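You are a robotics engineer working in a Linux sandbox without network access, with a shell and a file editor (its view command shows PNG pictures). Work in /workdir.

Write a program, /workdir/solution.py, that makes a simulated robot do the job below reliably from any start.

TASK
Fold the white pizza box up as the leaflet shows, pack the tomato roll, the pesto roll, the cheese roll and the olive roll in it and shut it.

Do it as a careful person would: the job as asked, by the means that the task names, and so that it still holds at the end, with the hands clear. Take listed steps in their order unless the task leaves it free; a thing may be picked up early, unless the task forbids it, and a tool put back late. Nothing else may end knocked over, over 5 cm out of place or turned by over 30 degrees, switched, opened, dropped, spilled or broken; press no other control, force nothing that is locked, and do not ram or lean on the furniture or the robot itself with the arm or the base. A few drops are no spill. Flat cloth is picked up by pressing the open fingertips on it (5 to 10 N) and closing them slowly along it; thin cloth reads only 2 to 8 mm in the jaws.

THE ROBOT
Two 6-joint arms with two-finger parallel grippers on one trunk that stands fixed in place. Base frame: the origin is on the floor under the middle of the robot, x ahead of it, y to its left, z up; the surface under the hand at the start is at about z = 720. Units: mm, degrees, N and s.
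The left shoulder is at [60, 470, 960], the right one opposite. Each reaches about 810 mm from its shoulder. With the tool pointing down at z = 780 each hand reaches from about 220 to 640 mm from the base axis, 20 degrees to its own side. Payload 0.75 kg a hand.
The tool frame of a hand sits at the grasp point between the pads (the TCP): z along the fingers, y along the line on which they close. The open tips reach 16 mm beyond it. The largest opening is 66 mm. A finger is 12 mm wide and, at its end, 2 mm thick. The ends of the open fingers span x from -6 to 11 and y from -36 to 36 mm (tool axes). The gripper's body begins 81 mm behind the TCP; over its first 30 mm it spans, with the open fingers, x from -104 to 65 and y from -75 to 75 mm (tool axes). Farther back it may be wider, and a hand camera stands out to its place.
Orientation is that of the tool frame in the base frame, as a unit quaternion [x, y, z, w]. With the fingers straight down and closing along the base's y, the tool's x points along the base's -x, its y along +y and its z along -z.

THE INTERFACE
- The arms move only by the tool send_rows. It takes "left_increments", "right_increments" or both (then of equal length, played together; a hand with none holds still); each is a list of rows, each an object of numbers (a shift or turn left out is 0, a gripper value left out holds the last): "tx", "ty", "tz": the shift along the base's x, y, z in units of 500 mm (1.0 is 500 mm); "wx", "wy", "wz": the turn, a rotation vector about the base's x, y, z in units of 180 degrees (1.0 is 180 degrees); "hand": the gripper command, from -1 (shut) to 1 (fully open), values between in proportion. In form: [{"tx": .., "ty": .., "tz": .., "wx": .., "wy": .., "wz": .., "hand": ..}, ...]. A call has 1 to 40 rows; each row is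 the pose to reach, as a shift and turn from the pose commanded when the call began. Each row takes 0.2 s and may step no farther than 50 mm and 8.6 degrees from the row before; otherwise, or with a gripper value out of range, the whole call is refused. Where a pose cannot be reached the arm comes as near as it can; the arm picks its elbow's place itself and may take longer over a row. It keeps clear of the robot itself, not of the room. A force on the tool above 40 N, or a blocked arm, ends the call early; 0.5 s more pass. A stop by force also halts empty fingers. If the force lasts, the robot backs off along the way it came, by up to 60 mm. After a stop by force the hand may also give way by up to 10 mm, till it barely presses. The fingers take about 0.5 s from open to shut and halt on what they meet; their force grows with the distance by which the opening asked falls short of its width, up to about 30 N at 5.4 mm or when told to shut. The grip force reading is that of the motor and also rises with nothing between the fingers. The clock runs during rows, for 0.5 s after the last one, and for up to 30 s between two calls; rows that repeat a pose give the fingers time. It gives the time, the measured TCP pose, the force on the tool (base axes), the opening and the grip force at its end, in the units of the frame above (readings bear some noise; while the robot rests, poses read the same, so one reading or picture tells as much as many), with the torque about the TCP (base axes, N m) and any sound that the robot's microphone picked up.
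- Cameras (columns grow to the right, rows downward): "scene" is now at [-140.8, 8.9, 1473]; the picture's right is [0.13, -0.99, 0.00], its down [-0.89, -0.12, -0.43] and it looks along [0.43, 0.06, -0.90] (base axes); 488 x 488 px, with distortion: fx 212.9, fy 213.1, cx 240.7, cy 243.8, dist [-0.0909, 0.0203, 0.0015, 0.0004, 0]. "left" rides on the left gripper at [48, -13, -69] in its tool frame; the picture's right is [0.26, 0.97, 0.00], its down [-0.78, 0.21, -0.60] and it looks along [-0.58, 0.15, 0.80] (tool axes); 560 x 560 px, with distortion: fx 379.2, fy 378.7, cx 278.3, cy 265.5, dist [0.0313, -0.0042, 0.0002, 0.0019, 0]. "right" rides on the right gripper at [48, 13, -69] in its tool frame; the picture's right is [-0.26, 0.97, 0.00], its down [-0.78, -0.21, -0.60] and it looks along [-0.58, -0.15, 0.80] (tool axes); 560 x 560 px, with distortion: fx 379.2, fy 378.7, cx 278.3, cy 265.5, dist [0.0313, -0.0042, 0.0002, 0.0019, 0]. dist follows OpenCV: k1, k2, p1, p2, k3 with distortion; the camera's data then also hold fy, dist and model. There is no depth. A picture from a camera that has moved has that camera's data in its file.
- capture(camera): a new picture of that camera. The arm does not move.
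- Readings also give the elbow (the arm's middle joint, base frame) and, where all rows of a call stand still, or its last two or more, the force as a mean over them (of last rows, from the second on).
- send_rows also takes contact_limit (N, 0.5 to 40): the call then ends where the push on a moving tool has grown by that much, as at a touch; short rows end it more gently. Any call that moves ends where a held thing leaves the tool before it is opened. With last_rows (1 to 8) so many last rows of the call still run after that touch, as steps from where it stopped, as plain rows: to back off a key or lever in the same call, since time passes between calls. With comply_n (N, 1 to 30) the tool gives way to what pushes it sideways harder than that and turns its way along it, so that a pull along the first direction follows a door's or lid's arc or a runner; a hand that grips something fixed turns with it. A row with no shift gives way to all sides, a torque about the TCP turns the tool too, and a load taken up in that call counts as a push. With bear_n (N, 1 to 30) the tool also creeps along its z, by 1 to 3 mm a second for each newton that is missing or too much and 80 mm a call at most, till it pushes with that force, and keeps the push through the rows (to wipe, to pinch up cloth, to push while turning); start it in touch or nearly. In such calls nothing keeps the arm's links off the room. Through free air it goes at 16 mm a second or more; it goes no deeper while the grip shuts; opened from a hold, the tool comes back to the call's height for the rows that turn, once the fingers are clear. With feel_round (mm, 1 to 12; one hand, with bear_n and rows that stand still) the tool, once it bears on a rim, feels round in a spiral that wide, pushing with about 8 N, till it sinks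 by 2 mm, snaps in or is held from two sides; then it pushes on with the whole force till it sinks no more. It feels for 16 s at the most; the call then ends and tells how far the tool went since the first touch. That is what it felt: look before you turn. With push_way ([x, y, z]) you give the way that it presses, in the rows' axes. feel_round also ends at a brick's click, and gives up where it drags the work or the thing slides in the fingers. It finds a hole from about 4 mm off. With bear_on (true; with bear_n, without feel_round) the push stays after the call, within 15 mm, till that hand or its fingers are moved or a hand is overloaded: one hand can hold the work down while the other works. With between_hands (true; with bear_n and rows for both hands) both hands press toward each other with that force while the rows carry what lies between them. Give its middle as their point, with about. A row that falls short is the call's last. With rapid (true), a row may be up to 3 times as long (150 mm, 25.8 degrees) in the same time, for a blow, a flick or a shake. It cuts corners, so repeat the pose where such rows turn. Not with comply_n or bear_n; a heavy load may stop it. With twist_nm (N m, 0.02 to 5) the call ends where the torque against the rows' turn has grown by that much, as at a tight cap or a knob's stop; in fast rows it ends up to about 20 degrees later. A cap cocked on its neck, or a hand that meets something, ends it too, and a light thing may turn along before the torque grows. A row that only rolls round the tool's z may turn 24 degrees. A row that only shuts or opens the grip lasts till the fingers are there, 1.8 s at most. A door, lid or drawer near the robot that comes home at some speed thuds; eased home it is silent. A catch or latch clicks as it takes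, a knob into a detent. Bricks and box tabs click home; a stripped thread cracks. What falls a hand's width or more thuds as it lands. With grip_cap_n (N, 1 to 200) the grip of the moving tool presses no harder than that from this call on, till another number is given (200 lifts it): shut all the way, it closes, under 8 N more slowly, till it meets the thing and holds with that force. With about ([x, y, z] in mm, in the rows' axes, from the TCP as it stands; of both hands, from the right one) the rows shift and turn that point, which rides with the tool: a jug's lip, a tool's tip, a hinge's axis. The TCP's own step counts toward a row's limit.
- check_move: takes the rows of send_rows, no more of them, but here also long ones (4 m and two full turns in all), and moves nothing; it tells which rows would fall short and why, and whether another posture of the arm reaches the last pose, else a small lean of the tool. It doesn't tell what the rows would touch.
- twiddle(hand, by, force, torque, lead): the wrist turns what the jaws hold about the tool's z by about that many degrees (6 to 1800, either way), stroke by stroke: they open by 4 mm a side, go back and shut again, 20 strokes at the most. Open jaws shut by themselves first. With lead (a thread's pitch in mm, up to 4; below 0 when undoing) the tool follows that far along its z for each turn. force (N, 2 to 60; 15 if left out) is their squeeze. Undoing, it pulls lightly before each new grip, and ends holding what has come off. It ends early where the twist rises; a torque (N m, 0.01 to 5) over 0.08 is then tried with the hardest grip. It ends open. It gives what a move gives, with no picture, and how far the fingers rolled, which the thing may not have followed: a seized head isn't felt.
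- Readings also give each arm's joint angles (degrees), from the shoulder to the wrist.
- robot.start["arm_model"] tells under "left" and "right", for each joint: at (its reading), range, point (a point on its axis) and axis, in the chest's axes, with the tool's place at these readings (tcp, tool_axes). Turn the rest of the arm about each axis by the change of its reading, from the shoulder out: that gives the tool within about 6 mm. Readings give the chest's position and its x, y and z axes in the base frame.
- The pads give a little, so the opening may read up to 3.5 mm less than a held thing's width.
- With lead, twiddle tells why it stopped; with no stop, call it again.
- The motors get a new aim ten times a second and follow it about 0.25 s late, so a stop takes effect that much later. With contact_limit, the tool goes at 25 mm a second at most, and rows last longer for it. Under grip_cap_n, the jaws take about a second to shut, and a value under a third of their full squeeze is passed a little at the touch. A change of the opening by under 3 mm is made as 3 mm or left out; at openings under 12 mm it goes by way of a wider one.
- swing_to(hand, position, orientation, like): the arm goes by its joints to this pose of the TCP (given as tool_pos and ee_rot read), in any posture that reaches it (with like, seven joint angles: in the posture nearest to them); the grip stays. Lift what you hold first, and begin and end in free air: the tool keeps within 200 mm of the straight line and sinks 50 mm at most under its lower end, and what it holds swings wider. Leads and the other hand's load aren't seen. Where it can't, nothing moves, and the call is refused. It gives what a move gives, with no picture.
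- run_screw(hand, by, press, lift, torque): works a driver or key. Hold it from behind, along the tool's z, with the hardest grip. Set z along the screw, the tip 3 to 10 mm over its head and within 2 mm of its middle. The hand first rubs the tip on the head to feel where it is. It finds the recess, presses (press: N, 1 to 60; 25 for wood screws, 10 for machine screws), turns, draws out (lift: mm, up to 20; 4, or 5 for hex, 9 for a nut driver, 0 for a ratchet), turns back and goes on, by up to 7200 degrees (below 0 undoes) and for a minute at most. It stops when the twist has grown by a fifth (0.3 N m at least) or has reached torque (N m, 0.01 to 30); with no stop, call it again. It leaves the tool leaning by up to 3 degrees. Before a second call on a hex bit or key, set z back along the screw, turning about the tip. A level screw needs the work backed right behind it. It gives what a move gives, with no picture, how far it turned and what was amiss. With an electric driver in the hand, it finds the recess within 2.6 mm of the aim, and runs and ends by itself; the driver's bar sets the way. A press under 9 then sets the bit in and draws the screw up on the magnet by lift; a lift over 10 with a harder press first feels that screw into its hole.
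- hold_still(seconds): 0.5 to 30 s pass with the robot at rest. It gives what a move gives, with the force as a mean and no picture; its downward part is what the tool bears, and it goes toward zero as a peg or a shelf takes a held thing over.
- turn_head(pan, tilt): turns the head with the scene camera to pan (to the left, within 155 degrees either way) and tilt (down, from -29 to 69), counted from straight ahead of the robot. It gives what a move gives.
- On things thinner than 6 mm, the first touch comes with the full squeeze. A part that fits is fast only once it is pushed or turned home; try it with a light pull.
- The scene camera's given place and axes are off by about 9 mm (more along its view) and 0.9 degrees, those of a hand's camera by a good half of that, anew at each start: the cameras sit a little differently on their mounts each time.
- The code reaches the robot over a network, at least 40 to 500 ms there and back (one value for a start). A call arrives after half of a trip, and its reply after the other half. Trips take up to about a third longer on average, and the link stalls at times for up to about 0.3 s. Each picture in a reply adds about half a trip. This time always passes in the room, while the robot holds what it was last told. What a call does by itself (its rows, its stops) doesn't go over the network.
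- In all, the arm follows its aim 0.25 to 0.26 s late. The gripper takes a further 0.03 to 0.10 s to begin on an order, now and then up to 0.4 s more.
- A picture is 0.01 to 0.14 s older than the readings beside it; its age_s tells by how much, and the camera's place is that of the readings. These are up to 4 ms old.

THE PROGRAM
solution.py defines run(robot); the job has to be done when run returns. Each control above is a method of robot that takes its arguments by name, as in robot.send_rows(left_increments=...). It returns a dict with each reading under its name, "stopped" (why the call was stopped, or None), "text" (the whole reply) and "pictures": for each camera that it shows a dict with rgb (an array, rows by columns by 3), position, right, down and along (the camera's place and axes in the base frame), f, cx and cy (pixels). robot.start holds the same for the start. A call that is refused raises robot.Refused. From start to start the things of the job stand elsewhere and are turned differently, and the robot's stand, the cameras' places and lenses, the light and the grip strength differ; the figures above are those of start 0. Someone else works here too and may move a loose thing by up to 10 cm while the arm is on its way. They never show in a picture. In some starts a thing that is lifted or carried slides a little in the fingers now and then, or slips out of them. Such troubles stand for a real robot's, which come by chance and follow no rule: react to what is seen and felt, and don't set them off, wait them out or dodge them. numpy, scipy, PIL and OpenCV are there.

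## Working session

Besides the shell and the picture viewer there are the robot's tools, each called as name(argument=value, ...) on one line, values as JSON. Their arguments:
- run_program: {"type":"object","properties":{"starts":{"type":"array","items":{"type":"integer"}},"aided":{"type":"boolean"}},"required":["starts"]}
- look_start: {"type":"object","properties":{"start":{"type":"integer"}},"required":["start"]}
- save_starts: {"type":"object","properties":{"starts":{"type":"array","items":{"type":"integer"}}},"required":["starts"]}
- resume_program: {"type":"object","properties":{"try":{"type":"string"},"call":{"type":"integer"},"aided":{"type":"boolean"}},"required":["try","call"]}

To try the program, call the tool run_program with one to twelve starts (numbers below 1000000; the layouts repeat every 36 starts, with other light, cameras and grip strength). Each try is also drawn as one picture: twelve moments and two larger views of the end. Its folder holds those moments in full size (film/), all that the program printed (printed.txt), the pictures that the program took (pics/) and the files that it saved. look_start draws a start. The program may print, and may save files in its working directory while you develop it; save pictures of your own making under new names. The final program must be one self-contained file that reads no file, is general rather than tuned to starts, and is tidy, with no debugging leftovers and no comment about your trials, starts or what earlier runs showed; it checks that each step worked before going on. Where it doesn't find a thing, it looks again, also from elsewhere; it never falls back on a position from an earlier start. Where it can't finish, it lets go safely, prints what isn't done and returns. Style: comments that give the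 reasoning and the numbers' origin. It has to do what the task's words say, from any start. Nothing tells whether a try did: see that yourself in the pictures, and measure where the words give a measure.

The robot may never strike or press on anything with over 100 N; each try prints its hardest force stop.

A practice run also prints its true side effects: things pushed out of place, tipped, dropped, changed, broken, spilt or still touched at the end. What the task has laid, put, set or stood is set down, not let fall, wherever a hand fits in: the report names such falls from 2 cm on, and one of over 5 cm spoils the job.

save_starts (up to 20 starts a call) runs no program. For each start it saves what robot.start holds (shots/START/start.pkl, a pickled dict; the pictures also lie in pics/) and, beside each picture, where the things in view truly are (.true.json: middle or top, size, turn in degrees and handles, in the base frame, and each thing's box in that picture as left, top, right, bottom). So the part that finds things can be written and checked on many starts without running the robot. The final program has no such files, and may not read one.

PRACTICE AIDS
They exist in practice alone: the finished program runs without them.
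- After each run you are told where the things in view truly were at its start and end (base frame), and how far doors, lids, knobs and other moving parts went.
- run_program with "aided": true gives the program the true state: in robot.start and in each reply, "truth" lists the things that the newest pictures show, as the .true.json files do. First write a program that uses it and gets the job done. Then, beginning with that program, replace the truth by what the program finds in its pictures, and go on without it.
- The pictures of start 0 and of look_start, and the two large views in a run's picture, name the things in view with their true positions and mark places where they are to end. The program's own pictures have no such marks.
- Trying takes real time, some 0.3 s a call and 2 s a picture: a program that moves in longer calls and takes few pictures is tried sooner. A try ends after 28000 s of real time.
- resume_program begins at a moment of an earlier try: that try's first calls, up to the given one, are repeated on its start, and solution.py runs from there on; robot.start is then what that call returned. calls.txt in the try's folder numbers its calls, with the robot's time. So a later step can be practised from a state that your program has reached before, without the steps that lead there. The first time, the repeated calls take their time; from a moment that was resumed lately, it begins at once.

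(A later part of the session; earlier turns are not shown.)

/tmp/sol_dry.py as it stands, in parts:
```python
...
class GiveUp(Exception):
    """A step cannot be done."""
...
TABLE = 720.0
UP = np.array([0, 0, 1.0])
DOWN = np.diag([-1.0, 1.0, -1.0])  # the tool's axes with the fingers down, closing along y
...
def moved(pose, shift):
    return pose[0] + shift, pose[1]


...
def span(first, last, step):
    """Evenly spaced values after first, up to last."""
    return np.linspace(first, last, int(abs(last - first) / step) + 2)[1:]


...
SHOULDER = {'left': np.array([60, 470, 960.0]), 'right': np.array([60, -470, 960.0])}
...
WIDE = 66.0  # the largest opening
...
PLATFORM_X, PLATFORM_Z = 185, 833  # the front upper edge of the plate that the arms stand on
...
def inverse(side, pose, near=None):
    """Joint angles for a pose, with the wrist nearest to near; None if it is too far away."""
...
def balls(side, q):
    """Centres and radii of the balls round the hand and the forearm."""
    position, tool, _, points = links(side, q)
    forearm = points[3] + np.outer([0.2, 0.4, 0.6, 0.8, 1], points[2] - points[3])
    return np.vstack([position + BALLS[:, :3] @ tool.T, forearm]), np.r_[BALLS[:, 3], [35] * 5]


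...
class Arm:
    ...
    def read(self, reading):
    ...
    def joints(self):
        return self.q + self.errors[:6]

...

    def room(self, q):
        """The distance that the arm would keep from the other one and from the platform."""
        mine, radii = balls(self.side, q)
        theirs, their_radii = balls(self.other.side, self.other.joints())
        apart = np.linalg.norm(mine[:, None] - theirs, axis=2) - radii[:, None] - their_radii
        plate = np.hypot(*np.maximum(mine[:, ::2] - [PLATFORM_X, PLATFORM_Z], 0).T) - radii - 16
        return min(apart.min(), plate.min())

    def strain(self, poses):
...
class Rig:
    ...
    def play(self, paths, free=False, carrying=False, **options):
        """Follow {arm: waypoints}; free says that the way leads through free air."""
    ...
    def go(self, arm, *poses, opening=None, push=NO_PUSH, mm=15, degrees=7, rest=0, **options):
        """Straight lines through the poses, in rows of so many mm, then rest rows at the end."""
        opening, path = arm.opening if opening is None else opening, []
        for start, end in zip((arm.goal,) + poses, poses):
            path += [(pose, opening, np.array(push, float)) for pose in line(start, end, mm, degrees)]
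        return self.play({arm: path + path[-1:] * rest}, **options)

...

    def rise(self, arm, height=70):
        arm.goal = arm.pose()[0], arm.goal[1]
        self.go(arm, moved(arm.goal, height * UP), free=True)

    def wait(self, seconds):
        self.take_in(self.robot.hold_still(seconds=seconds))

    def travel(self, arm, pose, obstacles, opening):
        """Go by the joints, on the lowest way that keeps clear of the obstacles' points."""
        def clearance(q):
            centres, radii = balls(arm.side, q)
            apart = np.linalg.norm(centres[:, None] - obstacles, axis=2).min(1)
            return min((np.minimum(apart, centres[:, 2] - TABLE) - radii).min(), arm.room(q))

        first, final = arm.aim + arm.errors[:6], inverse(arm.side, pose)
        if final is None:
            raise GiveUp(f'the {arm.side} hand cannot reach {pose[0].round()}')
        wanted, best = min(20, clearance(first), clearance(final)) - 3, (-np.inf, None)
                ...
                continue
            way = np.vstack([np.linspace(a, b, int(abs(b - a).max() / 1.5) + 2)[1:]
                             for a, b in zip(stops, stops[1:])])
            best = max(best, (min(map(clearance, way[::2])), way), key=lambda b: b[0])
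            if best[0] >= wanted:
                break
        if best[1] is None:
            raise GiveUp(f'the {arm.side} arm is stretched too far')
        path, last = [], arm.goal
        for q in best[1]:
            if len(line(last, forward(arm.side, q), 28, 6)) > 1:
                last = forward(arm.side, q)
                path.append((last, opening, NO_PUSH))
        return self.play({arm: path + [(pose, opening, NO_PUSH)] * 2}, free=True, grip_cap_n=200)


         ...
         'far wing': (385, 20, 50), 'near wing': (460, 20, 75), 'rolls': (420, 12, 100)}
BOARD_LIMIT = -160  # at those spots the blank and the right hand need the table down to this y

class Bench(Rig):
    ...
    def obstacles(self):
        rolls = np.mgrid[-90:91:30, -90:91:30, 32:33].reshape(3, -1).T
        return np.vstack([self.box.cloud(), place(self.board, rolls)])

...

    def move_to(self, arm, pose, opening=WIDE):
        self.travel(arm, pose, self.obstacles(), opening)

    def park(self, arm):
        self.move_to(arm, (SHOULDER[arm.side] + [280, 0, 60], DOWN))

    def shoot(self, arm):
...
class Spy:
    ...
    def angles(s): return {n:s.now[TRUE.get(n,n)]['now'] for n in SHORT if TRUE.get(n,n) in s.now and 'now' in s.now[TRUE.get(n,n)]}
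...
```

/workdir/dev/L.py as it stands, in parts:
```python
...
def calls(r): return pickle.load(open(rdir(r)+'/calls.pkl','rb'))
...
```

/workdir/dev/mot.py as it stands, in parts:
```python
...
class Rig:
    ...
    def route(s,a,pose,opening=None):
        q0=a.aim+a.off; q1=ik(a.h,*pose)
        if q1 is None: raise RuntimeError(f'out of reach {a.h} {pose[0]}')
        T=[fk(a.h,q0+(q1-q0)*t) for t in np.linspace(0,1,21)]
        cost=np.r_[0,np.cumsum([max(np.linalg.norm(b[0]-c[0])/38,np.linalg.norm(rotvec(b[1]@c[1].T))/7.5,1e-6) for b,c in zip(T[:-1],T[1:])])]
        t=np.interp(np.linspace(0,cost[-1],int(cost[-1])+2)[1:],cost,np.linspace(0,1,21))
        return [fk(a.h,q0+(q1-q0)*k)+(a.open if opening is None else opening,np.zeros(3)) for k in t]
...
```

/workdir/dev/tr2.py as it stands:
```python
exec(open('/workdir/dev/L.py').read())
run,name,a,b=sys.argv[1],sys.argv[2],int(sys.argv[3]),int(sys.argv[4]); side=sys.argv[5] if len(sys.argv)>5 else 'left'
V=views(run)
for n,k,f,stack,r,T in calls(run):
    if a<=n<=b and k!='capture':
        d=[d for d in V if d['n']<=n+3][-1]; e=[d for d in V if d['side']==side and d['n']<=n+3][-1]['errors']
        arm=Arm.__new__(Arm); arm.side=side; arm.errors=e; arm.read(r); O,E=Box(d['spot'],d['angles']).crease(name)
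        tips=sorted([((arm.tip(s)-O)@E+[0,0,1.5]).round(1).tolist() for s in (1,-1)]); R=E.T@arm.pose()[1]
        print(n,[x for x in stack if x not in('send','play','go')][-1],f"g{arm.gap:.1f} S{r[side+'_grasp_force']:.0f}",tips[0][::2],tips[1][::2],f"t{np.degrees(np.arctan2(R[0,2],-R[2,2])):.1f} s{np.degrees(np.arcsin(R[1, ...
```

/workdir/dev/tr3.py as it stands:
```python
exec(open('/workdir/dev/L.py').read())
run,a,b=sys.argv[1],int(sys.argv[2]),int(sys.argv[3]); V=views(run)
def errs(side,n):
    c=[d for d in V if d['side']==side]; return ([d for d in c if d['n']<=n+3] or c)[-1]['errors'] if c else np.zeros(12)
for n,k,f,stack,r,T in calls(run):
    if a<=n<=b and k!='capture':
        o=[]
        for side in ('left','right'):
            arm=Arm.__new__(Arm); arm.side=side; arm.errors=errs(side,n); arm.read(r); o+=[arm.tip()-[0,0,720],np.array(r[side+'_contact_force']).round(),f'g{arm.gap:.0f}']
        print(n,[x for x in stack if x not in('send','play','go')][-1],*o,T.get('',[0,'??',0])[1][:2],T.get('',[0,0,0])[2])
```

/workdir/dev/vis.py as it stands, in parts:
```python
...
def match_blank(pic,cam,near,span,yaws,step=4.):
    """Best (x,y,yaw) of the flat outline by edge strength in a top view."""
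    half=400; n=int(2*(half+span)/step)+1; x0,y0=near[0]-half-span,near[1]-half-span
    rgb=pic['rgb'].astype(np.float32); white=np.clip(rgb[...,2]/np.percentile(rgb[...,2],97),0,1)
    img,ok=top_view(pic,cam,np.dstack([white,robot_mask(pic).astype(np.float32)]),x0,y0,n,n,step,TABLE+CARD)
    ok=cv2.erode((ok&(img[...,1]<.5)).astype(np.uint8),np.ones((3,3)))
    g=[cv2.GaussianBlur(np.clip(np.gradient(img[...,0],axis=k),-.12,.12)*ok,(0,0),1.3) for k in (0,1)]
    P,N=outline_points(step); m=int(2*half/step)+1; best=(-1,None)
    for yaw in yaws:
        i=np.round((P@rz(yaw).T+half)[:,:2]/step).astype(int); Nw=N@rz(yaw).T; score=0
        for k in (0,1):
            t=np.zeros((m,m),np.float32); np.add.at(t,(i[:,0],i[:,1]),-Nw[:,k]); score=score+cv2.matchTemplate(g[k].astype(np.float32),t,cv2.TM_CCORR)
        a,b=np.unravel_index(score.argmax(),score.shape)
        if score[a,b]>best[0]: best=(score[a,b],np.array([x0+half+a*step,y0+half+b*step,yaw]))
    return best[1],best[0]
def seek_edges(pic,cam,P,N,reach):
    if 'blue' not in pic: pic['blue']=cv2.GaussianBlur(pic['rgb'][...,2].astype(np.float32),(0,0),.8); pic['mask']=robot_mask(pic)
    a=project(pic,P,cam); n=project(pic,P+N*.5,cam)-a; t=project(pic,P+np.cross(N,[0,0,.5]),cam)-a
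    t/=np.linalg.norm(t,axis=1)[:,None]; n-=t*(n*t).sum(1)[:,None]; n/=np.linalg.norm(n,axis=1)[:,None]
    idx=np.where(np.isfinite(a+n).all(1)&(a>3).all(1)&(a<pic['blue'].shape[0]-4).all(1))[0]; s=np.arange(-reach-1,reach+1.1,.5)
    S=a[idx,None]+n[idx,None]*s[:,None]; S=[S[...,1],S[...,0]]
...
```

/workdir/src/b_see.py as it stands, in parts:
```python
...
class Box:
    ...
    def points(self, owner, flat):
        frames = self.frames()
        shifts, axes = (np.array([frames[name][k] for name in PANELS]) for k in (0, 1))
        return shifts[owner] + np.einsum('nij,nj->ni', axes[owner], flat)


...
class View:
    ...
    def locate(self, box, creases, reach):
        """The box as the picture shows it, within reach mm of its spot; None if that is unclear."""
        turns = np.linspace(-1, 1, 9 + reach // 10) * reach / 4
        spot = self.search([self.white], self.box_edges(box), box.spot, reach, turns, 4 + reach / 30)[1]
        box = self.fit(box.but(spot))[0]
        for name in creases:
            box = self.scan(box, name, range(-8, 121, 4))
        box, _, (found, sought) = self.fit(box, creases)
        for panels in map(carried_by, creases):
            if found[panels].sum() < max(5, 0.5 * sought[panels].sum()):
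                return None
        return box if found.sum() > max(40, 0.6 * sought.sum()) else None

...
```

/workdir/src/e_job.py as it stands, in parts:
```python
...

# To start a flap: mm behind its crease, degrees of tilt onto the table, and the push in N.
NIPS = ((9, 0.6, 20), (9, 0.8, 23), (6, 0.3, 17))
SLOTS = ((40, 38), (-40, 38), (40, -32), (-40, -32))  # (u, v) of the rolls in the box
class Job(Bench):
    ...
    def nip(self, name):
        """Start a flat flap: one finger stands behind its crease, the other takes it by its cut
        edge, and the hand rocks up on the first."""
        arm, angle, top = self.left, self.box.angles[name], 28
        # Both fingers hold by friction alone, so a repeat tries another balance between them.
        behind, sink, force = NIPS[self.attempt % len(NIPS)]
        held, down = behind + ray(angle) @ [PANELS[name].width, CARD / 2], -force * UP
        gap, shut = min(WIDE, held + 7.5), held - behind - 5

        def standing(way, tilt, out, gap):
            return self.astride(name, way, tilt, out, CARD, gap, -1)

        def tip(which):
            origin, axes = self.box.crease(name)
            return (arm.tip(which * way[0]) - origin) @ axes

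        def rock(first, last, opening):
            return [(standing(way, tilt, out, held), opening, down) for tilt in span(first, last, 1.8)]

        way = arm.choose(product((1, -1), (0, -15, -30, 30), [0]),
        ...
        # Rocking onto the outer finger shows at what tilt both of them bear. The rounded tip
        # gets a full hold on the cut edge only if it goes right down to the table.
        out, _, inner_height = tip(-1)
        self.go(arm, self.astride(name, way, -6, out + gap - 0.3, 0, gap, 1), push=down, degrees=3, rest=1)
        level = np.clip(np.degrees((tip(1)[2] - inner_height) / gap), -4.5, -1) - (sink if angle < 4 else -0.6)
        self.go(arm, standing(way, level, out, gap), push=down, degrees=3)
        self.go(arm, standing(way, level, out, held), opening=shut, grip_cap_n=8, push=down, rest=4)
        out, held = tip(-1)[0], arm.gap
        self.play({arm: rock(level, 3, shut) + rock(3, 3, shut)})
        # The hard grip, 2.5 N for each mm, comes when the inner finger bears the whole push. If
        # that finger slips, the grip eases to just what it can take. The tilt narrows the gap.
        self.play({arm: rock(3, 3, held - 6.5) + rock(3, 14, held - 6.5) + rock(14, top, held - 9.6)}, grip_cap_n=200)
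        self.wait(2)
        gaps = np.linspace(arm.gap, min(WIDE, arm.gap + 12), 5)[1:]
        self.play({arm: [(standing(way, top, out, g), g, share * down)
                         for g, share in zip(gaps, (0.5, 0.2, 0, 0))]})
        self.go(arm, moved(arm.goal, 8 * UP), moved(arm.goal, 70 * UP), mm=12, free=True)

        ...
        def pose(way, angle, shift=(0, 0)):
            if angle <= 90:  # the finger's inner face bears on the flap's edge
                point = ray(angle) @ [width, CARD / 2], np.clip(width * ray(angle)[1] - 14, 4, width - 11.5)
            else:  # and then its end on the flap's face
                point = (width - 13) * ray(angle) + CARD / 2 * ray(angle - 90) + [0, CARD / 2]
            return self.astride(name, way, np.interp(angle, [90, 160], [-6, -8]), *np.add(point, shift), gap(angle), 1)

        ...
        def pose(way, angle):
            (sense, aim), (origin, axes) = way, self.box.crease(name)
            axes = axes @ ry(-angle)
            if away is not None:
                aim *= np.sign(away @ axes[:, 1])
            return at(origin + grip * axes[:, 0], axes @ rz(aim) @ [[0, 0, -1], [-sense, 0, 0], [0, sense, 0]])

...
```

```bash
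cd /workdir && python3 dev/tr3.py 076:111 105 126; python3 dev/tr2.py 076:111 'near side' 134 150; python3 dev/tr2.py 076:111 'near side' 180 192
```

```text
105 travel [257.8 275.1 194. ] [11. -9. -2.] g66 [332.4 110.5  76.8] [ -6. -14.   3.] g66 [395.0, 231.0] -28.0
107 touch_down [257.8 275.1 194. ] [11. -8. -3.] g66 [335.7 107.3  32.2] [-10. -20.   4.] g66 [395.0, 231.0] -28.0
108 touch_down [257.8 275.1 194. ] [10. -9. -2.] g66 [334.5 105.   14.5] [2. 6. 6.] g66 [395.0, 231.0] -28.0
109 touch_down [257.8 275.1 194. ] [11. -9. -3.] g66 [332.9 100.1   3.1] [3. 6. 5.] g66 [395.0, 231.0] -28.0
110 touch_down [257.8 275.1 194. ] [10. -8. -2.] g66 [332.1  99.5   2.4] [-2. -4. 17.] g66 [395.0, 230.0] -28.0
111 travel [472.  109.2  81.4] [-21.  12.   1.] g56 [332.1  99.4   2.4] [-2. -6. 17.] g66 [395.0, 230.0] -28.0
113 sweep [470.9 106.5   6.8] [-9.  6.  5.] g56 [332.1  99.4   2.4] [-2. -5. 19.] g66 [395.0, 230.0] -28.0
114 sweep [460.8 111.2   5.8] [ 24. -13. -10.] g56 [332.1  99.4   2.4] [-2. -5. 19.] g66 [395.0, 230.0] -28.0
115 sweep [398.8 145.4  29.1] [11. -4. 19.] g40 [331.6  99.4   2.3] [-2. -5. 17.] g66 [394.0, 230.0] -28.0
116 wait [396.2 146.5  25.1] [10. -4. 16.] g40 [331.6  99.2   2.3] [-2. -4. 18.] g66 [394.0, 230.0] -28.0
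117 sweep [413.8 136.6  39.5] [-14.   8.   5.] g40 [331.6  99.2   2.3] [-2. -6. 20.] g66 [394.0, 230.0] -28.0
118 sweep [438.6 123.9 105.4] [-2.  1. -9.] g40 [331.6  99.2   2.3] [-3. -6. 20.] g66 [394.0, 230.0] -28.0
119 travel [340.8 104.6 193.2] [ 2. -2.  6.] g66 [331.5  98.9   2.3] [-3. -4. 19.] g66 [394.0, 230.0] -28.0
121 rise [340.3 103.7 193.4] [ 2. -2.  5.] g66 [326.7  87.6  22.2] [ 12.  24. -26.] g66 [393.0, 228.0] -28.0
122 travel [340.3 103.7 193.4] [ 1. -2.  6.] g66 [326.7  87.6  22.2] [ 11.  23. -25.] g66 [393.0, 228.0] -28.0
123 rise [340.2 103.7 193.4] [-2.  1.  1.] g66 [325.1  84.9  22.9] [ 2.  6. -2.] g66 [393.0, 228.0] -28.0
124 travel [341.6 101.5 194.9] [-0. -1.  2.] g65 [365.9  24.9  35.1] [ -9. -17.   5.] g66 [393.0, 228.0] -28.0
125 travel [501.1 230.2  93.9] [-5.  2.  4.] g44 [360.5  28.   33.5] [-10. -17.   4.] g66 [393.0, 228.0] -28.0
134 travel g65.9 S0 [-20.1, 71.8] [45.8, 71.8] t-0.0 s-0.1 [-3.  3.  6.] 0.0 [455.0, 237.0]
136 touch_down g65.9 S0 [-18.7, 26.6] [47.2, 26.6] t0.0 s-0.4 [-3.  4.  6.] 0.0 [455.0, 237.0]
137 touch_down g65.9 S0 [-12.7, 9.7] [53.2, 9.8] t0.1 s-0.1 [-3.  4.  5.] 0.0 [455.0, 237.0]
138 touch_down g65.8 S0 [-9.2, 2.1] [56.6, 2.3] t0.2 s-0.3 [-3.  3.  8.] 0.0 [455.0, 237.0]
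139 touch_down g65.5 S0 [-9.4, 1.8] [56.1, 1.7] t-0.0 s-0.1 [-1.  3. 24.] 0.0 [455.0, 237.0]
140 nip g65.0 S0 [-7.9, 5.1] [56.8, -1.3] t-5.6 s-0.3 [-10.  10.  23.] 0.0 [455.0, 237.0]
141 nip g65.3 S0 [-8.1, 2.2] [57.1, -1.3] t-3.1 s-0.4 [ 5. -6. 22.] 0.0 [455.0, 237.0]
142 nip g56.2 S5 [-5.6, 1.7] [50.6, -1.0] t-2.7 s-0.5 [ 5. -4. 23.] 0.0 [454.0, 237.0]
143 nip g55.9 S7 [-5.4, 1.8] [50.4, 4.7] t2.9 s-0.1 [ 7. -7. 20.] 6.4 [454.0, 237.0]
144 nip g49.9 S0 [-2.5, 2.3] [47.3, 4.8] t2.9 s-0.2 [-4.  2.  0.] 0.4 [459.0, 237.0]
145 wait g49.9 S0 [-2.5, 2.3] [47.3, 4.8] t2.9 s-0.2 [-3.  2.  0.] 0.4 [459.0, 237.0]
146 nip g54.5 S0 [-3.5, 2.4] [46.9, 23.3] t22.6 s0.9 [-8.  5.  5.] 0.4 [459.0, 237.0]
147 nip g61.6 S0 [-5.7, 67.5] [51.3, 90.8] t22.2 s0.8 [ 3. -1. -8.] 0.4 [461.0, 237.0]
148 travel g65.7 S0 [84.3, 191.9] [124.1, 191.9] t4.1 s-3.0 [-11.   8.  -0.] 0.4 [461.0, 237.0]
150 travel g65.7 S0 [-18.1, 73.9] [47.6, 73.2] t-0.6 s-0.1 [ 9. -7.  3.] 0.4 [461.0, 237.0]
180 touch_down g65.9 S0 [-10.0, 9.9] [55.9, 9.5] t-0.3 s-0.2 [-3.  3.  7.] 0.0 [455.0, 239.0]
181 touch_down g65.7 S0 [-6.7, 1.9] [59.0, 1.7] t-0.2 s-0.4 [-4.  3. 10.] 0.0 [455.0, 239.0]
182 touch_down g65.5 S0 [-6.7, 1.6] [58.8, 1.5] t-0.1 s-0.2 [-2.  1. 26.] 0.0 [455.0, 239.0]
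183 nip g65.3 S0 [-5.7, 5.1] [59.3, -1.2] t-5.5 s-0.3 [-10.   7.  24.] 0.0 [455.0, 239.0]
184 nip g65.3 S0 [-5.9, 2.1] [59.4, -1.2] t-2.9 s-0.3 [ 5. -6. 19.] 0.0 [455.0, 239.0]
185 nip g54.3 S8 [-3.7, 1.7] [50.5, -0.8] t-2.6 s-0.5 [ 3. -5. 19.] -0.0 [454.0, 238.0]
186 nip g54.2 S7 [-3.8, 2.0] [50.3, 4.8] t3.0 s0.0 [ 8. -6. 20.] 6.1 [454.0, 238.0]
187 nip g42.4 S0 [-0.1, 2.4] [37.7, 21.6] t27.0 s-0.2 [13. -8. 21.] -0.0 [459.0, 239.0]
188 wait g42.4 S0 [-0.2, 2.4] [37.6, 21.6] t27.0 s-0.2 [12. -8. 20.] -0.0 [459.0, 239.0]
189 nip g54.7 S0 [-3.7, 3.2] [44.5, 28.9] t28.0 s0.1 [-13.   8.  -9.] 0.0 [461.0, 238.0]
190 nip g54.7 S0 [-2.3, 73.1] [45.9, 98.9] t28.1 s-0.3 [ 2. -1. -9.] 0.0 [461.0, 238.0]
191 travel g65.7 S0 [82.1, 192.7] [121.6, 192.6] t4.0 s-3.1 [-11.   9.  -0.] 0.0 [461.0, 238.0]
```

```bash
cd /workdir && cat > /tmp/t.py <<'E'
exec(open('/workdir/dev/L.py').read())
for n,k,f,stack,r,T in calls('076:111'):
    if n in (120,121,122,123,124,143,144,146,261): print(n,k,r['text'][:900],'\n')
E
python3 /tmp/t.py
```

```text
120 capture taken 

121 send_rows clock: 236.1
left_tool_pos: [354.4, 105.5, 928.8]
left_ee_rot: [-0.206, 0.978, -0.016, -0.019]
left_contact_force: [2.3, -2.4, 5.4]
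left_wrist_torque: [0.26, 0.23, 0.02]
left_opening: 65.7
left_grasp_force: 0.1
left_joint angles: [49.9, 24.2, 0.0, 81.4, 2.9, 73.8, 72.8]
left_elbow: [174.1, 333.9, 1209.0]
right_tool_pos: [332.7, 89.5, 766.5]
right_ee_rot: [-0.5, 0.837, 0.13, 0.178]
right_contact_force: [11.5, 23.8, -25.9]
right_wrist_torque: [0.16, -0.16, 0.0]
right_opening: 66.0
right_grasp_force: 0.1
right_joint angles: [63.6, 52.8, 0.0, 66.6, 2.5, 35.2, 0.1]
right_elbow: [182.0, -224.0, 1094.0]
right hand out of reach, approached as far as the arm can: row 6 (row 6: the arm would meet the other arm; short by 15.0 mm and 0.0 degrees)
right joints allow a turn about the tool's z of: [170.0, -170.0]
chest position: [-0.1, 0.1, 959.8]
chest axes: [[1.0, 0.0, 0.0], [0.0, 1.0, 0.0], [0.0, 0. 

122 send_rows clock: 237.1
left_tool_pos: [354.4, 105.5, 928.8]
left_ee_rot: [-0.206, 0.978, -0.016, -0.019]
left_contact_force: [1.4, -1.9, 6.3]
left_wrist_torque: [0.29, 0.27, 0.03]
left_opening: 65.7
left_grasp_force: 0.0
left_joint angles: [49.9, 24.2, 0.0, 81.4, 2.9, 73.8, 72.8]
left_elbow: [174.1, 333.9, 1209.0]
right_tool_pos: [332.7, 89.5, 766.5]
right_ee_rot: [-0.5, 0.837, 0.13, 0.178]
right_contact_force: [10.8, 23.3, -25.1]
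right_wrist_torque: [0.1, -0.21, -0.02]
right_opening: 66.0
right_grasp_force: 0.0
right_joint angles: [63.6, 52.8, 0.0, 66.6, 2.5, 35.2, 0.1]
right_elbow: [182.0, -224.0, 1094.0]
right hand out of reach, approached as far as the arm can: row 1 (row 1: the arm would meet the other arm; short by 43.0 mm and 3.0 degrees)
right joints allow a turn about the tool's z of: [170.0, -170.0]
chest position: [-0.1, 0.1, 959.8]
chest axes: [[1.0, 0.0, 0.0], [0.0, 1.0, 0.0], [0.0, 0 

123 send_rows clock: 238.2
left_tool_pos: [354.3, 105.5, 928.8]
left_ee_rot: [-0.206, 0.978, -0.016, -0.019]
left_contact_force: [-2.0, 0.8, 1.0]
left_wrist_torque: [0.16, -0.03, 0.01]
left_opening: 65.8
left_grasp_force: 0.4
left_joint angles: [49.9, 24.2, 0.0, 81.4, 2.9, 73.8, 72.8]
left_elbow: [174.1, 333.9, 1209.0]
right_tool_pos: [331.0, 87.2, 767.1]
right_ee_rot: [-0.502, 0.838, 0.125, 0.171]
right_contact_force: [2.3, 5.6, -1.5]
right_wrist_torque: [-0.48, 0.28, -0.03]
right_opening: 66.0
right_grasp_force: 0.1
right_joint angles: [63.6, 52.7, 0.0, 66.4, 2.4, 36.5, 0.1]
right_elbow: [182.0, -224.1, 1095.0]
right hand out of reach, approached as far as the arm can: row 1 (row 1: the arm would meet the other arm; short by 3.0 mm and 0.0 degrees)
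right joints allow a turn about the tool's z of: [170.0, -170.0]
chest position: [-0.1, 0.1, 959.8]
chest axes: [[1.0, 0.0, 0.0], [0.0, 1.0, 0.0], [0.0,  

124 send_rows clock: 239.8
left_tool_pos: [355.6, 103.5, 930.4]
left_ee_rot: [-0.207, 0.978, -0.022, -0.018]
left_contact_force: [-0.4, -1.3, 1.5]
left_wrist_torque: [0.02, -0.15, -0.02]
left_opening: 65.3
left_grasp_force: 0.1
left_joint angles: [49.9, 24.2, 0.0, 81.2, 3.1, 73.4, 72.8]
left_elbow: [174.0, 335.0, 1208.9]
right_tool_pos: [372.1, 28.3, 778.8]
right_ee_rot: [-0.462, 0.87, 0.096, 0.142]
right_contact_force: [-8.7, -17.2, 4.8]
right_wrist_torque: [0.02, 0.5, -0.07]
right_opening: 66.0
right_grasp_force: 0.1
right_joint angles: [57.4, 47.6, 0.0, 72.6, 2.5, 40.2, -0.2]
right_elbow: [201.0, -248.9, 1118.1]
right joints allow a turn about the tool's z of: [170.0, -170.0]
chest position: [0.0, -0.0, 959.8]
chest axes: [[1.0, 0.0, -0.0001], [0.0, 1.0, 0.0], [0.0001, 0.0, 1.0]]
head pan, tilt: [-11.3, 67.9]
stops so far: 2, the hardest at 40 N
stopped in row 4 (right hand): the force on the tool  

143 send_rows clock: 275.6
left_tool_pos: [331.6, 229.1, 739.1]
left_ee_rot: [0.721, 0.693, -0.006, -0.005]
left_contact_force: [-7.3, 7.4, 19.9]
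left_wrist_torque: [-0.09, -0.94, 0.0]
left_opening: 55.9
left_grasp_force: 7.4
left_joint angles: [41.2, 29.9, 0.0, 117.0, 1.1, 33.7, -52.0]
left_elbow: [210.9, 337.1, 1189.9]
right_tool_pos: [366.6, 31.6, 777.2]
right_ee_rot: [-0.472, 0.865, 0.096, 0.141]
right_contact_force: [-9.1, -15.5, 4.4]
right_wrist_torque: [-0.27, 0.24, -0.07]
right_opening: 66.0
right_grasp_force: 0.0
right_joint angles: [58.0, 47.9, 0.0, 72.6, 2.5, 40.1, -0.9]
right_elbow: [199.0, -246.9, 1116.8]
left joints allow a turn about the tool's z of: [120.0, -220.0]
chest position: [-0.3, -0.0, 959.8]
chest axes: [[1.0, 0.0, 0.0002], [0.0, 1.0, 0.0001], [-0.0002, -0.0001, 1.0]]
head pan, tilt: [-11.3, 67.9]
stops so far: 2, the hardest at 40 N 

144 send_rows clock: 277.9
left_tool_pos: [331.7, 229.1, 739.4]
left_ee_rot: [0.721, 0.693, -0.005, -0.005]
left_contact_force: [3.6, -2.0, 0.5]
left_wrist_torque: [0.21, 0.34, 0.03]
left_opening: 49.9
left_grasp_force: 0.0
left_joint angles: [41.2, 29.9, 0.0, 117.0, 1.0, 33.8, -51.9]
left_elbow: [210.9, 337.1, 1189.9]
left hand out of reach, approached as far as the arm can: row 1 (row 1: the arm can't take that pose from this posture; short by 0.0 mm and 3.0 degrees)
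right_tool_pos: [366.6, 31.6, 777.2]
right_ee_rot: [-0.472, 0.865, 0.096, 0.141]
right_contact_force: [-10.2, -16.0, 4.7]
right_wrist_torque: [-0.2, 0.28, -0.05]
right_opening: 66.0
right_grasp_force: 0.1
right_joint angles: [58.0, 47.9, 0.0, 72.6, 2.5, 40.1, -0.9]
right_elbow: [199.0, -246.9, 1116.8]
left joints allow a turn about the tool's z of: [120.0, -220.0]
chest position: [-0.1, 0.1, 959.8]
chest axes: [[1.0, 0.0, 0.0], [0.0, 1. 

146 send_rows clock: 282.2
left_tool_pos: [338.3, 233.1, 744.9]
left_ee_rot: [0.706, 0.686, -0.125, -0.124]
left_contact_force: [8.4, -5.6, 5.1]
left_wrist_torque: [0.19, 0.29, 0.07]
left_opening: 54.5
left_grasp_force: 0.2
left_joint angles: [34.3, 37.2, 0.0, 103.0, 13.2, 57.6, -66.2]
left_elbow: [249.0, 340.8, 1163.1]
right_tool_pos: [366.6, 31.6, 777.2]
right_ee_rot: [-0.472, 0.865, 0.096, 0.141]
right_contact_force: [-1.1, -3.7, -0.1]
right_wrist_torque: [0.16, -0.14, 0.02]
right_opening: 66.0
right_grasp_force: 0.0
right_joint angles: [58.0, 47.9, 0.0, 72.5, 2.5, 40.1, -0.9]
right_elbow: [199.0, -246.9, 1116.8]
left joints allow a turn about the tool's z of: [100.0, -240.0]
chest position: [-0.3, 0.1, 959.8]
chest axes: [[1.0, 0.0, 0.0002], [0.0, 1.0, 0.0001], [-0.0002, -0.0001, 1.0]]
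head pan, tilt: [-11.3, 67.9]
stops so far: 3, the hardest at 40 N
stopped in row 5 (left hand): the force on the 

261 send_rows clock: 483.7
left_tool_pos: [337.1, 231.0, 739.3]
left_ee_rot: [0.718, 0.696, -0.006, -0.004]
left_contact_force: [3.6, -2.7, 0.6]
left_wrist_torque: [0.16, 0.28, 0.05]
left_opening: 48.6
left_grasp_force: 0.0
left_joint angles: [40.5, 30.2, 0.0, 116.4, 1.0, 34.0, -52.2]
left_elbow: [213.9, 339.1, 1189.1]
left hand out of reach, approached as far as the arm can: row 1 (row 1: the arm can't take that pose from this posture; short by 0.0 mm and 3.0 degrees)
right_tool_pos: [343.8, -464.7, 1022.3]
right_ee_rot: [0.012, 1.0, 0.023, 0.013]
right_contact_force: [12.1, -1.4, 4.9]
right_wrist_torque: [-0.1, 0.31, 0.11]
right_opening: 66.0
right_grasp_force: 0.1
right_joint angles: [-0.7, -14.7, 0.0, 113.0, 2.6, 80.2, 0.2]
right_elbow: [41.0, -469.7, 1265.1]
left joints allow a turn about the tool's z of: [120.0, -220.0]
chest position: [-0.1, 0.1, 959.8]
chest axes: [[1.0, 0.0, 0.0], [0.0, 1.0,  
```

```bash
cd /workdir && python3 - <<'E'
import re
def sub(f,a,b):
    s=open(f).read(); assert s.count(a)==1,(f,a,s.count(a)); open(f,'w').write(s.replace(a,b))
J='src/e_job.py'
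sub(J,'''# To start a flap: mm behind its crease, degrees of tilt onto the table, and the push in N.
NIPS = ((9, 0.6, 20), (9, 0.8, 23), (6, 0.3, 17))''','''# To start a flap: mm behind its crease, degrees of tilt onto the table, and the grip per N of push.
NIPS = ((10, 0.6, 0.72), (10, 0.8, 0.8), (8, 0.4, 0.64))''')
sub(J,"arm, angle, top = self.left, self.box.angles[name], 28","arm, angle, top = self.left, self.box.angles[name], 32")
sub(J,'''        behind, sink, force = NIPS[self.attempt % len(NIPS)]
''','''        behind, sink, share = NIPS[self.attempt % len(NIPS)]
        # Far out, the joints' friction reads as 25 N, and the robot stops at 40.
        force = 20 if name == 'far side' else 27
''')
sub(J,'''        def rock(first, last, opening):
            return [(standing(way, tilt, out, held), opening, down) for tilt in span(first, last, 1.8)]
''','''        def rock(first, last):
            return {arm: [(standing(way, tilt, out, held), shut, down) for tilt in span(first, last, 1.8)]}
''')
s=open(J).read(); a=s.index("        self.play({arm: rock(level, 3, shut)"); b=s.index("        self.wait(2)\n")
s=s[:a]+'''        self.play(rock(level, 2))
        self.play(rock(2, top), grip_cap_n=share * force)  # now the inner finger bears the whole push
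'''+s[b:]; open(J,'w').write(s)
sub(J,"self.play({arm: [(standing(way, top, out, g), g, share * down)\n                         for g, share in zip(gaps, (0.5, 0.2, 0, 0))]})","self.play({arm: [(standing(way, top, out, g), g, part * down)\n                         for g, part in zip(gaps, (0.5, 0.2, 0, 0))]})")
sub('src/b_see.py',"range(-8, 121, 4)","range(-24, 121, 4)")
A='src/a_arm.py'
sub(A,'''    def travel(self, arm, pose, obstacles, opening):
        """Go by the joints, on the lowest way that keeps clear of the obstacles' points."""
''','''    def route(self, arm, pose, obstacles):
        """Joint angles along the lowest way to a pose that keeps clear of the obstacles' points."""
''')
sub(A,'''        path, last = [], arm.goal
        for q in best[1]:
''','''        return best[1]

    def travel(self, arm, pose, obstacles, opening):
        path, last = [], arm.goal
        for q in self.route(arm, pose, obstacles):
''')
B='src/d_bench.py'
sub(B,'''    def move_to(self, arm, pose, opening=WIDE):
        self.travel(arm, pose, self.obstacles(), opening)

    def park(self, arm):
        self.move_to(arm, (SHOULDER[arm.side] + [280, 0, 60], DOWN))
''','''    def make_way(self, arm, way):
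        """Park the other hand if it is idle and would be close to this one at these joint angles."""
        if arm.other.tip()[2] > TABLE + 65 and min(map(arm.apart, way)) < 15:
            self.travel(arm.other, PARKED[arm.other.side], self.obstacles(), WIDE)

    def move_to(self, arm, pose, opening=WIDE):
        for _ in range(3):
            self.make_way(arm, self.route(arm, pose, self.obstacles()))
            self.travel(arm, pose, self.obstacles(), opening)
            if np.linalg.norm(arm.pose()[0] - pose[0]) < 30:
                return
            self.rise(arm, 40)
        raise GiveUp(f'the {arm.side} hand does not get to {pose[0].round()}')

    def park(self, arm):
        self.move_to(arm, PARKED[arm.side])

    def rise(self, arm, height=70):
        arm.goal = arm.pose()[0], arm.goal[1]
        way = [inverse(arm.side, moved(arm.goal, z * UP), arm.q) for z in (0, height)]
        self.make_way(arm, [q for q in way if q is not None])
        self.go(arm, moved(arm.goal, height * UP), free=True)
''')
sub(B,"BOARD_LIMIT = -160","PARKED = {side: (shoulder + [280, 0, 60], DOWN) for side, shoulder in SHOULDER.items()}\nBOARD_LIMIT = -160")
sub(A,'''    def rise(self, arm, height=70):
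        arm.goal = arm.pose()[0], arm.goal[1]
        self.go(arm, moved(arm.goal, height * UP), free=True)

''','')
sub(A,'''    def room(self, q):
        """The distance that the arm would keep from the other one and from the platform."""
        mine, radii = balls(self.side, q)
        theirs, their_radii = balls(self.other.side, self.other.joints())
        apart = np.linalg.norm(mine[:, None] - theirs, axis=2) - radii[:, None] - their_radii
        plate = np.hypot(*np.maximum(mine[:, ::2] - [PLATFORM_X, PLATFORM_Z], 0).T) - radii - 16
        return min(apart.min(), plate.min())
''','''    def apart(self, q):
        """The distance that the arm would keep from the other one."""
        mine, radii = balls(self.side, q)
        theirs, their_radii = balls(self.other.side, self.other.joints())
        return (np.linalg.norm(mine[:, None] - theirs, axis=2) - radii[:, None] - their_radii).min()

    def room(self, q):
        """The same, or that from the platform if it is less."""
        centres, radii = balls(self.side, q)
        plate = np.hypot(*np.maximum(centres[:, ::2] - [PLATFORM_X, PLATFORM_Z], 0).T) - radii - 16
        return min(self.apart(q), plate.min())
''')
E
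cat src/*.py dev/rig.py > /tmp/sol_dry.py; cat dev/dryall; head -c 1500 dev/dry2.py; (time SOL=/tmp/sol_dry.py python3 dev/dry2.py 3) 2>&1 | tail -22 | cut -c1-250
```

```text
#!/bin/bash
cd /workdir; cat src/*.py dev/rig.py > /tmp/sol_dry.py
seq 0 35 | SOL=/tmp/sol_dry.py xargs -P${P:-1} -I{} sh -c 'python3 dev/dry2.py {} 2>&1 | grep -E "FAILED|WARN|Error" | sed "s/^/{}: /"' > /tmp/dry.out 2>&1; echo done >> /tmp/dry.out
"""Kinematic dry run of the new program: vision is replaced by the expected outcome."""
import sys,pickle,os,json,glob
sys.path.insert(0,'/workdir/dev')
from dry import Mock
s=sys.argv[1]; st=pickle.load(open(f'/workdir/shots/{s}/start.pkl','rb'))
T={t['name']:t for f in glob.glob(f'/workdir/shots/{s}/pics/*.true.json') for t in json.load(open(f))['things']}
os.makedirs('/tmp/dry',exist_ok=True); os.chdir('/tmp/dry')
exec(compile(open(os.environ.get('SOL','/workdir/solution.py')).read(),'solution','exec'))
RESUME=LAST=None; VERBOSE=False
ROLLPOS=[np.array(T[k+' roll']['centre'],float) for k in ROLLS]; PACKED=[]
def cal(self,arm):
    if arm is self.left: b=T['white pizza box']; self.box=Box(np.add([*b['centre'][:2],b['yaw']],eval(os.environ.get('OFF','0'))))
    n=0
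    for p in islice(self.viewpoints(arm,place(self.box.spot,[0,-20,0])),7): self.move_to(arm,p); n+=1
    if n<7: print('DRY WARN few views',arm.side,n)
Bench.calibrate=cal
Bench.find_table_edge=lambda self:setattr(self,'edge',int(os.environ.get('EDGE') or {0:290,5:298,14:298,20:298,26:302,29:286,33:286,19:342,21:338,34:342}.get(int(s),242)))
def look(self,arm,*creases):
    self.move_to(arm,next(self.viewpoints(arm,self.box.crease(creases[-1] if creases else 'floor')[0])))
    if creases and self.box.angles[creases[0]]<1: self.expect(creases[0],15)
Bench.look=look
Bench.shoot=lambda self,arm:None
Bench.hover=lambda self,arm,pose_of,opening:self.move_to(arm,pose_of(),opening)
def lab(self): self.move_to(self.right carry_by_side(F2) bend(F2 max0) bend(F2 max0) bend(F2 max0) bend(F2 max0)
== turn_in_ears ck174 t369 
 nip(F2 max0) carry_by_side(F2)
== start_inner_wall ck204 t428 
 roll_front(F2) seat_front(F2)
== lock_front ck242 t499 
 nip(F2 max0) lift_lid(F2 max0)
== raise_back ck269 t556 
 bend(F2 max0) bend(F2 max0) bend(F2 max0)
== fold_lid_flaps ck308 t653 
 move_roll(F2) move_roll(F2) move_roll(F2) move_roll(F2)
== pack ck357 t751 
 close_lid(F2)
== shut ck382 t807 

== put_board_back ck382 t807 
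END 
DRY OK 384 calls 812 s

real	0m12.572s
user	0m12.293s
sys	0m0.361s
```

```bash
cd /workdir && dev/mk -
```

```text
(no output)
```

run_program(starts=[127], aided=true)

```text
start 127: the program ran to its end; ended at 904 s after 469 calls; force stops 8, the hardest at 44 N; side effects: roll board was pushed out of place; picture: runs/077_start127/film.png
truly, at the start (base frame, mm): white pizza box middle [538.0, 346.0, 721.0], turned 5.0 degrees; tomato roll middle [553.0, -86.0, 742.0], turned -78.0 degrees; white pizza box inside top [538.0, 348.0, 723.0], turned 5.0 degrees; pesto roll middle [535.0, 2.0, 742.0], turned 2.0 degrees; cheese roll middle [459.0, -105.0, 742.0], turned 82.0 degrees; olive roll middle [441.0, -17.0, 742.0], turned 162.0 degrees; white pizza box left side middle [414.0, 336.0, 721.0], turned to 0.0 degrees (shut 90.0, open 0.0); white pizza box left front ear middle [424.0, 216.0, 721.0], turned to -0.0 degrees (shut 90.0, open 0.0); white pizza box front wall middle [548.0, 226.0, 721.0], turned to -0.0 degrees (shut 90.0, open 0.0); white pizza box wall top middle [550.0, 198.0, 721.0], turned to -0.0 degrees (shut 90.0, open 0.0); white pizza box left back ear middle [405.0, 455.0, 721.0], turned to 0.0 degrees (shut 90.0, open 0.0); white pizza box back wall middle [529.0, 465.0, 721.0], turned to -0.0 degrees (shut 90.0, open 0.0); white pizza box inner wall middle [553.0, 169.0, 721.0], turned to -0.0 degrees (shut 90.0, open 0.0); white pizza box right side middle [663.0, 356.0, 721.0], turned to 0.0 degrees (shut 90.0, open 0.0); white pizza box right front ear middle [672.0, 236.0, 721.0], turned to -0.0 degrees (shut 90.0, open 0.0); white pizza box right back ear middle [653.0, 475.0, 721.0], turned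 to 0.0 degrees (shut 90.0, open 0.0)
truly, at the end (base frame, mm): white pizza box middle [438.0, 271.0, 722.0], turned -14.0 degrees; tomato roll middle [489.0, -291.0, 742.0], turned -63.0 degrees; white pizza box inside top [439.0, 273.0, 723.0], turned -14.0 degrees; pesto roll middle [449.0, -211.0, 742.0], turned 17.0 degrees; cheese roll middle [403.0, -334.0, 742.0], turned 96.0 degrees; olive roll middle [363.0, -253.0, 742.0], turned 176.0 degrees; white pizza box left back ear middle [392.0, 378.0, 748.0], turned to 87.6 degrees (shut 90.0, open 0.0); white pizza box left lid wing middle [387.0, 530.0, 722.0], turned to 0.0 degrees (shut 90.0, open 0.0); white pizza box left side middle [342.0, 296.0, 747.0], turned to 87.6 degrees (shut 90.0, open 0.0); white pizza box back wall middle [468.0, 387.0, 722.0], turned to 0.1 degrees (shut 90.0, open 0.0); white pizza box lid middle [497.0, 498.0, 722.0], turned to -0.0 degrees (shut 90.0, open 0.0); serving board middle [426.0, -273.0, 726.0], turned -64.0 degrees; white pizza box right back ear middle [568.0, 360.0, 747.0], turned to -13.0 degrees (shut 90.0, open 0.0); white pizza box lid flap middle [524.0, 605.0, 722.0], turned to 0.3 degrees (shut 90.0, open 0.0); white pizza box left front ear middle [347.0, 199.0, 748.0], turned to 87.1 degrees (shut 90.0, open 0.0); white pizza box right lid wing middle [609.0, 473.0, 722.0], turned to 1.4 degrees (shut 90.0, open 0.0)
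truly, parts that move: white pizza box left side turns from 90 (shut) to 0 (open) degrees: 0 at the start, 0 to 147.7 on the way, 87.6 at the end; white pizza box left front ear turns from 90 (shut) to 0 (open) degrees: -0 at the start, -27.8 to 150.5 on the way, 87.1 at the end; white pizza box front wall turns from 90 (shut) to 0 (open) degrees: -0 at the start, -1.8 to 12.6 on the way, -0.1 at the end; white pizza box wall top turns from 90 (shut) to 0 (open) degrees: -0 at the start, -0.2 to 2.2 on the way, -0.2 at the end; white pizza box left back ear turns from 90 (shut) to 0 (open) degrees: 0 at the start, -27.8 to 158 on the way, 87.6 at the end; white pizza box back wall turns from 90 (shut) to 0 (open) degrees: -0 at the start, -3.2 to 11.2 on the way, 0.1 at the end; white pizza box inner wall turns from 90 (shut) to 0 (open) degrees: -0 at the start, -0.1 to 1.4 on the way, -0 at the end; white pizza box right side turns from 90 (shut) to 0 (open) degrees: 0 at the start, 0 to 148 on the way, 94.3 at the end
 survey 17cal [-0.1  0.  -0.2 -0.8  2.  -3.2] [534.  349.1   5.2]; 32cal [ 1.1  0.7 -0.5 -2.3  0.2 -1.2] [534.6 348.1   5.6]; edge 330.0;
== get_ready ck34 t64 [538.0, 346.0] y5 
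 36board [495. -51.  13.] [497.0, -51.0]; 38board [491. -52.  12.] [497.0, -51.0]; 49board [ 437. -258.   22.] [431.0, -260.0]; 60board [ 433. -271.   27.] [426.0, -273.0];
== make_room ck61 t107 [538.0, 346.0] y5 
 63lookl [-4  3  0]; drag_box(F21) 74lookl [-4  3  1]; drag_box(F21) 85lookl [-4  3  0]; nip(F36 max13) 101lookl [-3  3  0] FS12/13; sweep(F29 max148) 118lookl [-4  4  0] FS107/88; 125lookl [-4  3  1]; drag_box(F23) 134lookl [-3  3  1]; 139lookl [-3  3  1]; drag_box(F24) 148lookl [-4  3  1];  ! 159 ['fold', 'nip'] stopped in row 11 (left hand): the force on the tool passed  []
 nip(F37 max5) 164lookl [-4  3  1] NS5/5;  ! 175 ['fold', 'nip'] stopped in row 8 (left hand): the force on the tool passed i []
 nip(F35 max10) 180lookl [-4  3  0] NS5/5;  ! 191 ['fold', 'nip'] stopped in row 10 (left hand): the force on the tool passed  []
 nip(F40 max10) 196lookl [-3  3  0] NS6/6;  ! 207 ['fold', 'nip'] stopped in row 9 (left hand): the force on the tool passed i []
 nip(F37 max11) 212lookl [-4  3  1] NS7/7; 217lookl [-4  4  1]; drag_box(F23) 226lookl [-3  3  0];  ! 237 ['fold', 'nip'] stopped in row 11 (left hand): the force on the tool passed  []
 nip(F38 max11) 242lookl [-4  4  1] NS7/7;  ! 253 ['fold', 'nip'] stopped in row 11 (left hand): the force on the tool passed  []
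 nip(F38 max11) 258lookl [-4  3  0] NS8/8;  ! 269 ['fold', 'nip'] stopped in row 10 (left hand): the force on the tool passed  []
 nip(F38 max12) 274lookl [-4  3  0] NS8/8; 279lookl [-4  3  0]; drag_box(F24) 288lookl [-4  3  0];  ! 299 ['fold', 'nip'] stopped in row 11 (left hand): the force on the tool passed  []
 nip(F37 max12) 304lookl [-4  3  1] NS9/8; 309lookl [-4  3  1]; drag_box(F22) 318lookl [-4  3  0]; survey 336lookr [-3  1  1]; sweep(F33 max148) 355lookl [-6  4  1] NS90/88;
== raise_sides ck357 t650 [441.0, 222.0] y-4 FS88 FFE-13 NS88 NFE-12 NBE-12
 carry_by_side(F25) survey 376lookl [-6  3  0]; 385lookr [-5  1  1]; bend(F17 max150) 401lookl [-5  3  1] NFE87/88; bend(F20 max158) 412lookl [-5  3  1] NBE89/88; survey 430lookr [-3  1  1]; 441lookl [-5  4  1]; bend(F33 max94) survey(F14) survey(F14)
FAILED 469 GiveUp('the far front ear is not to be seen') ['turn_in_ears:1369', 'fold:1217', 'g:1712', 'look:1011'] [438.0, 271.0] y-14 FWG1 FBE-13 NS88 NFE87 NBE88
```

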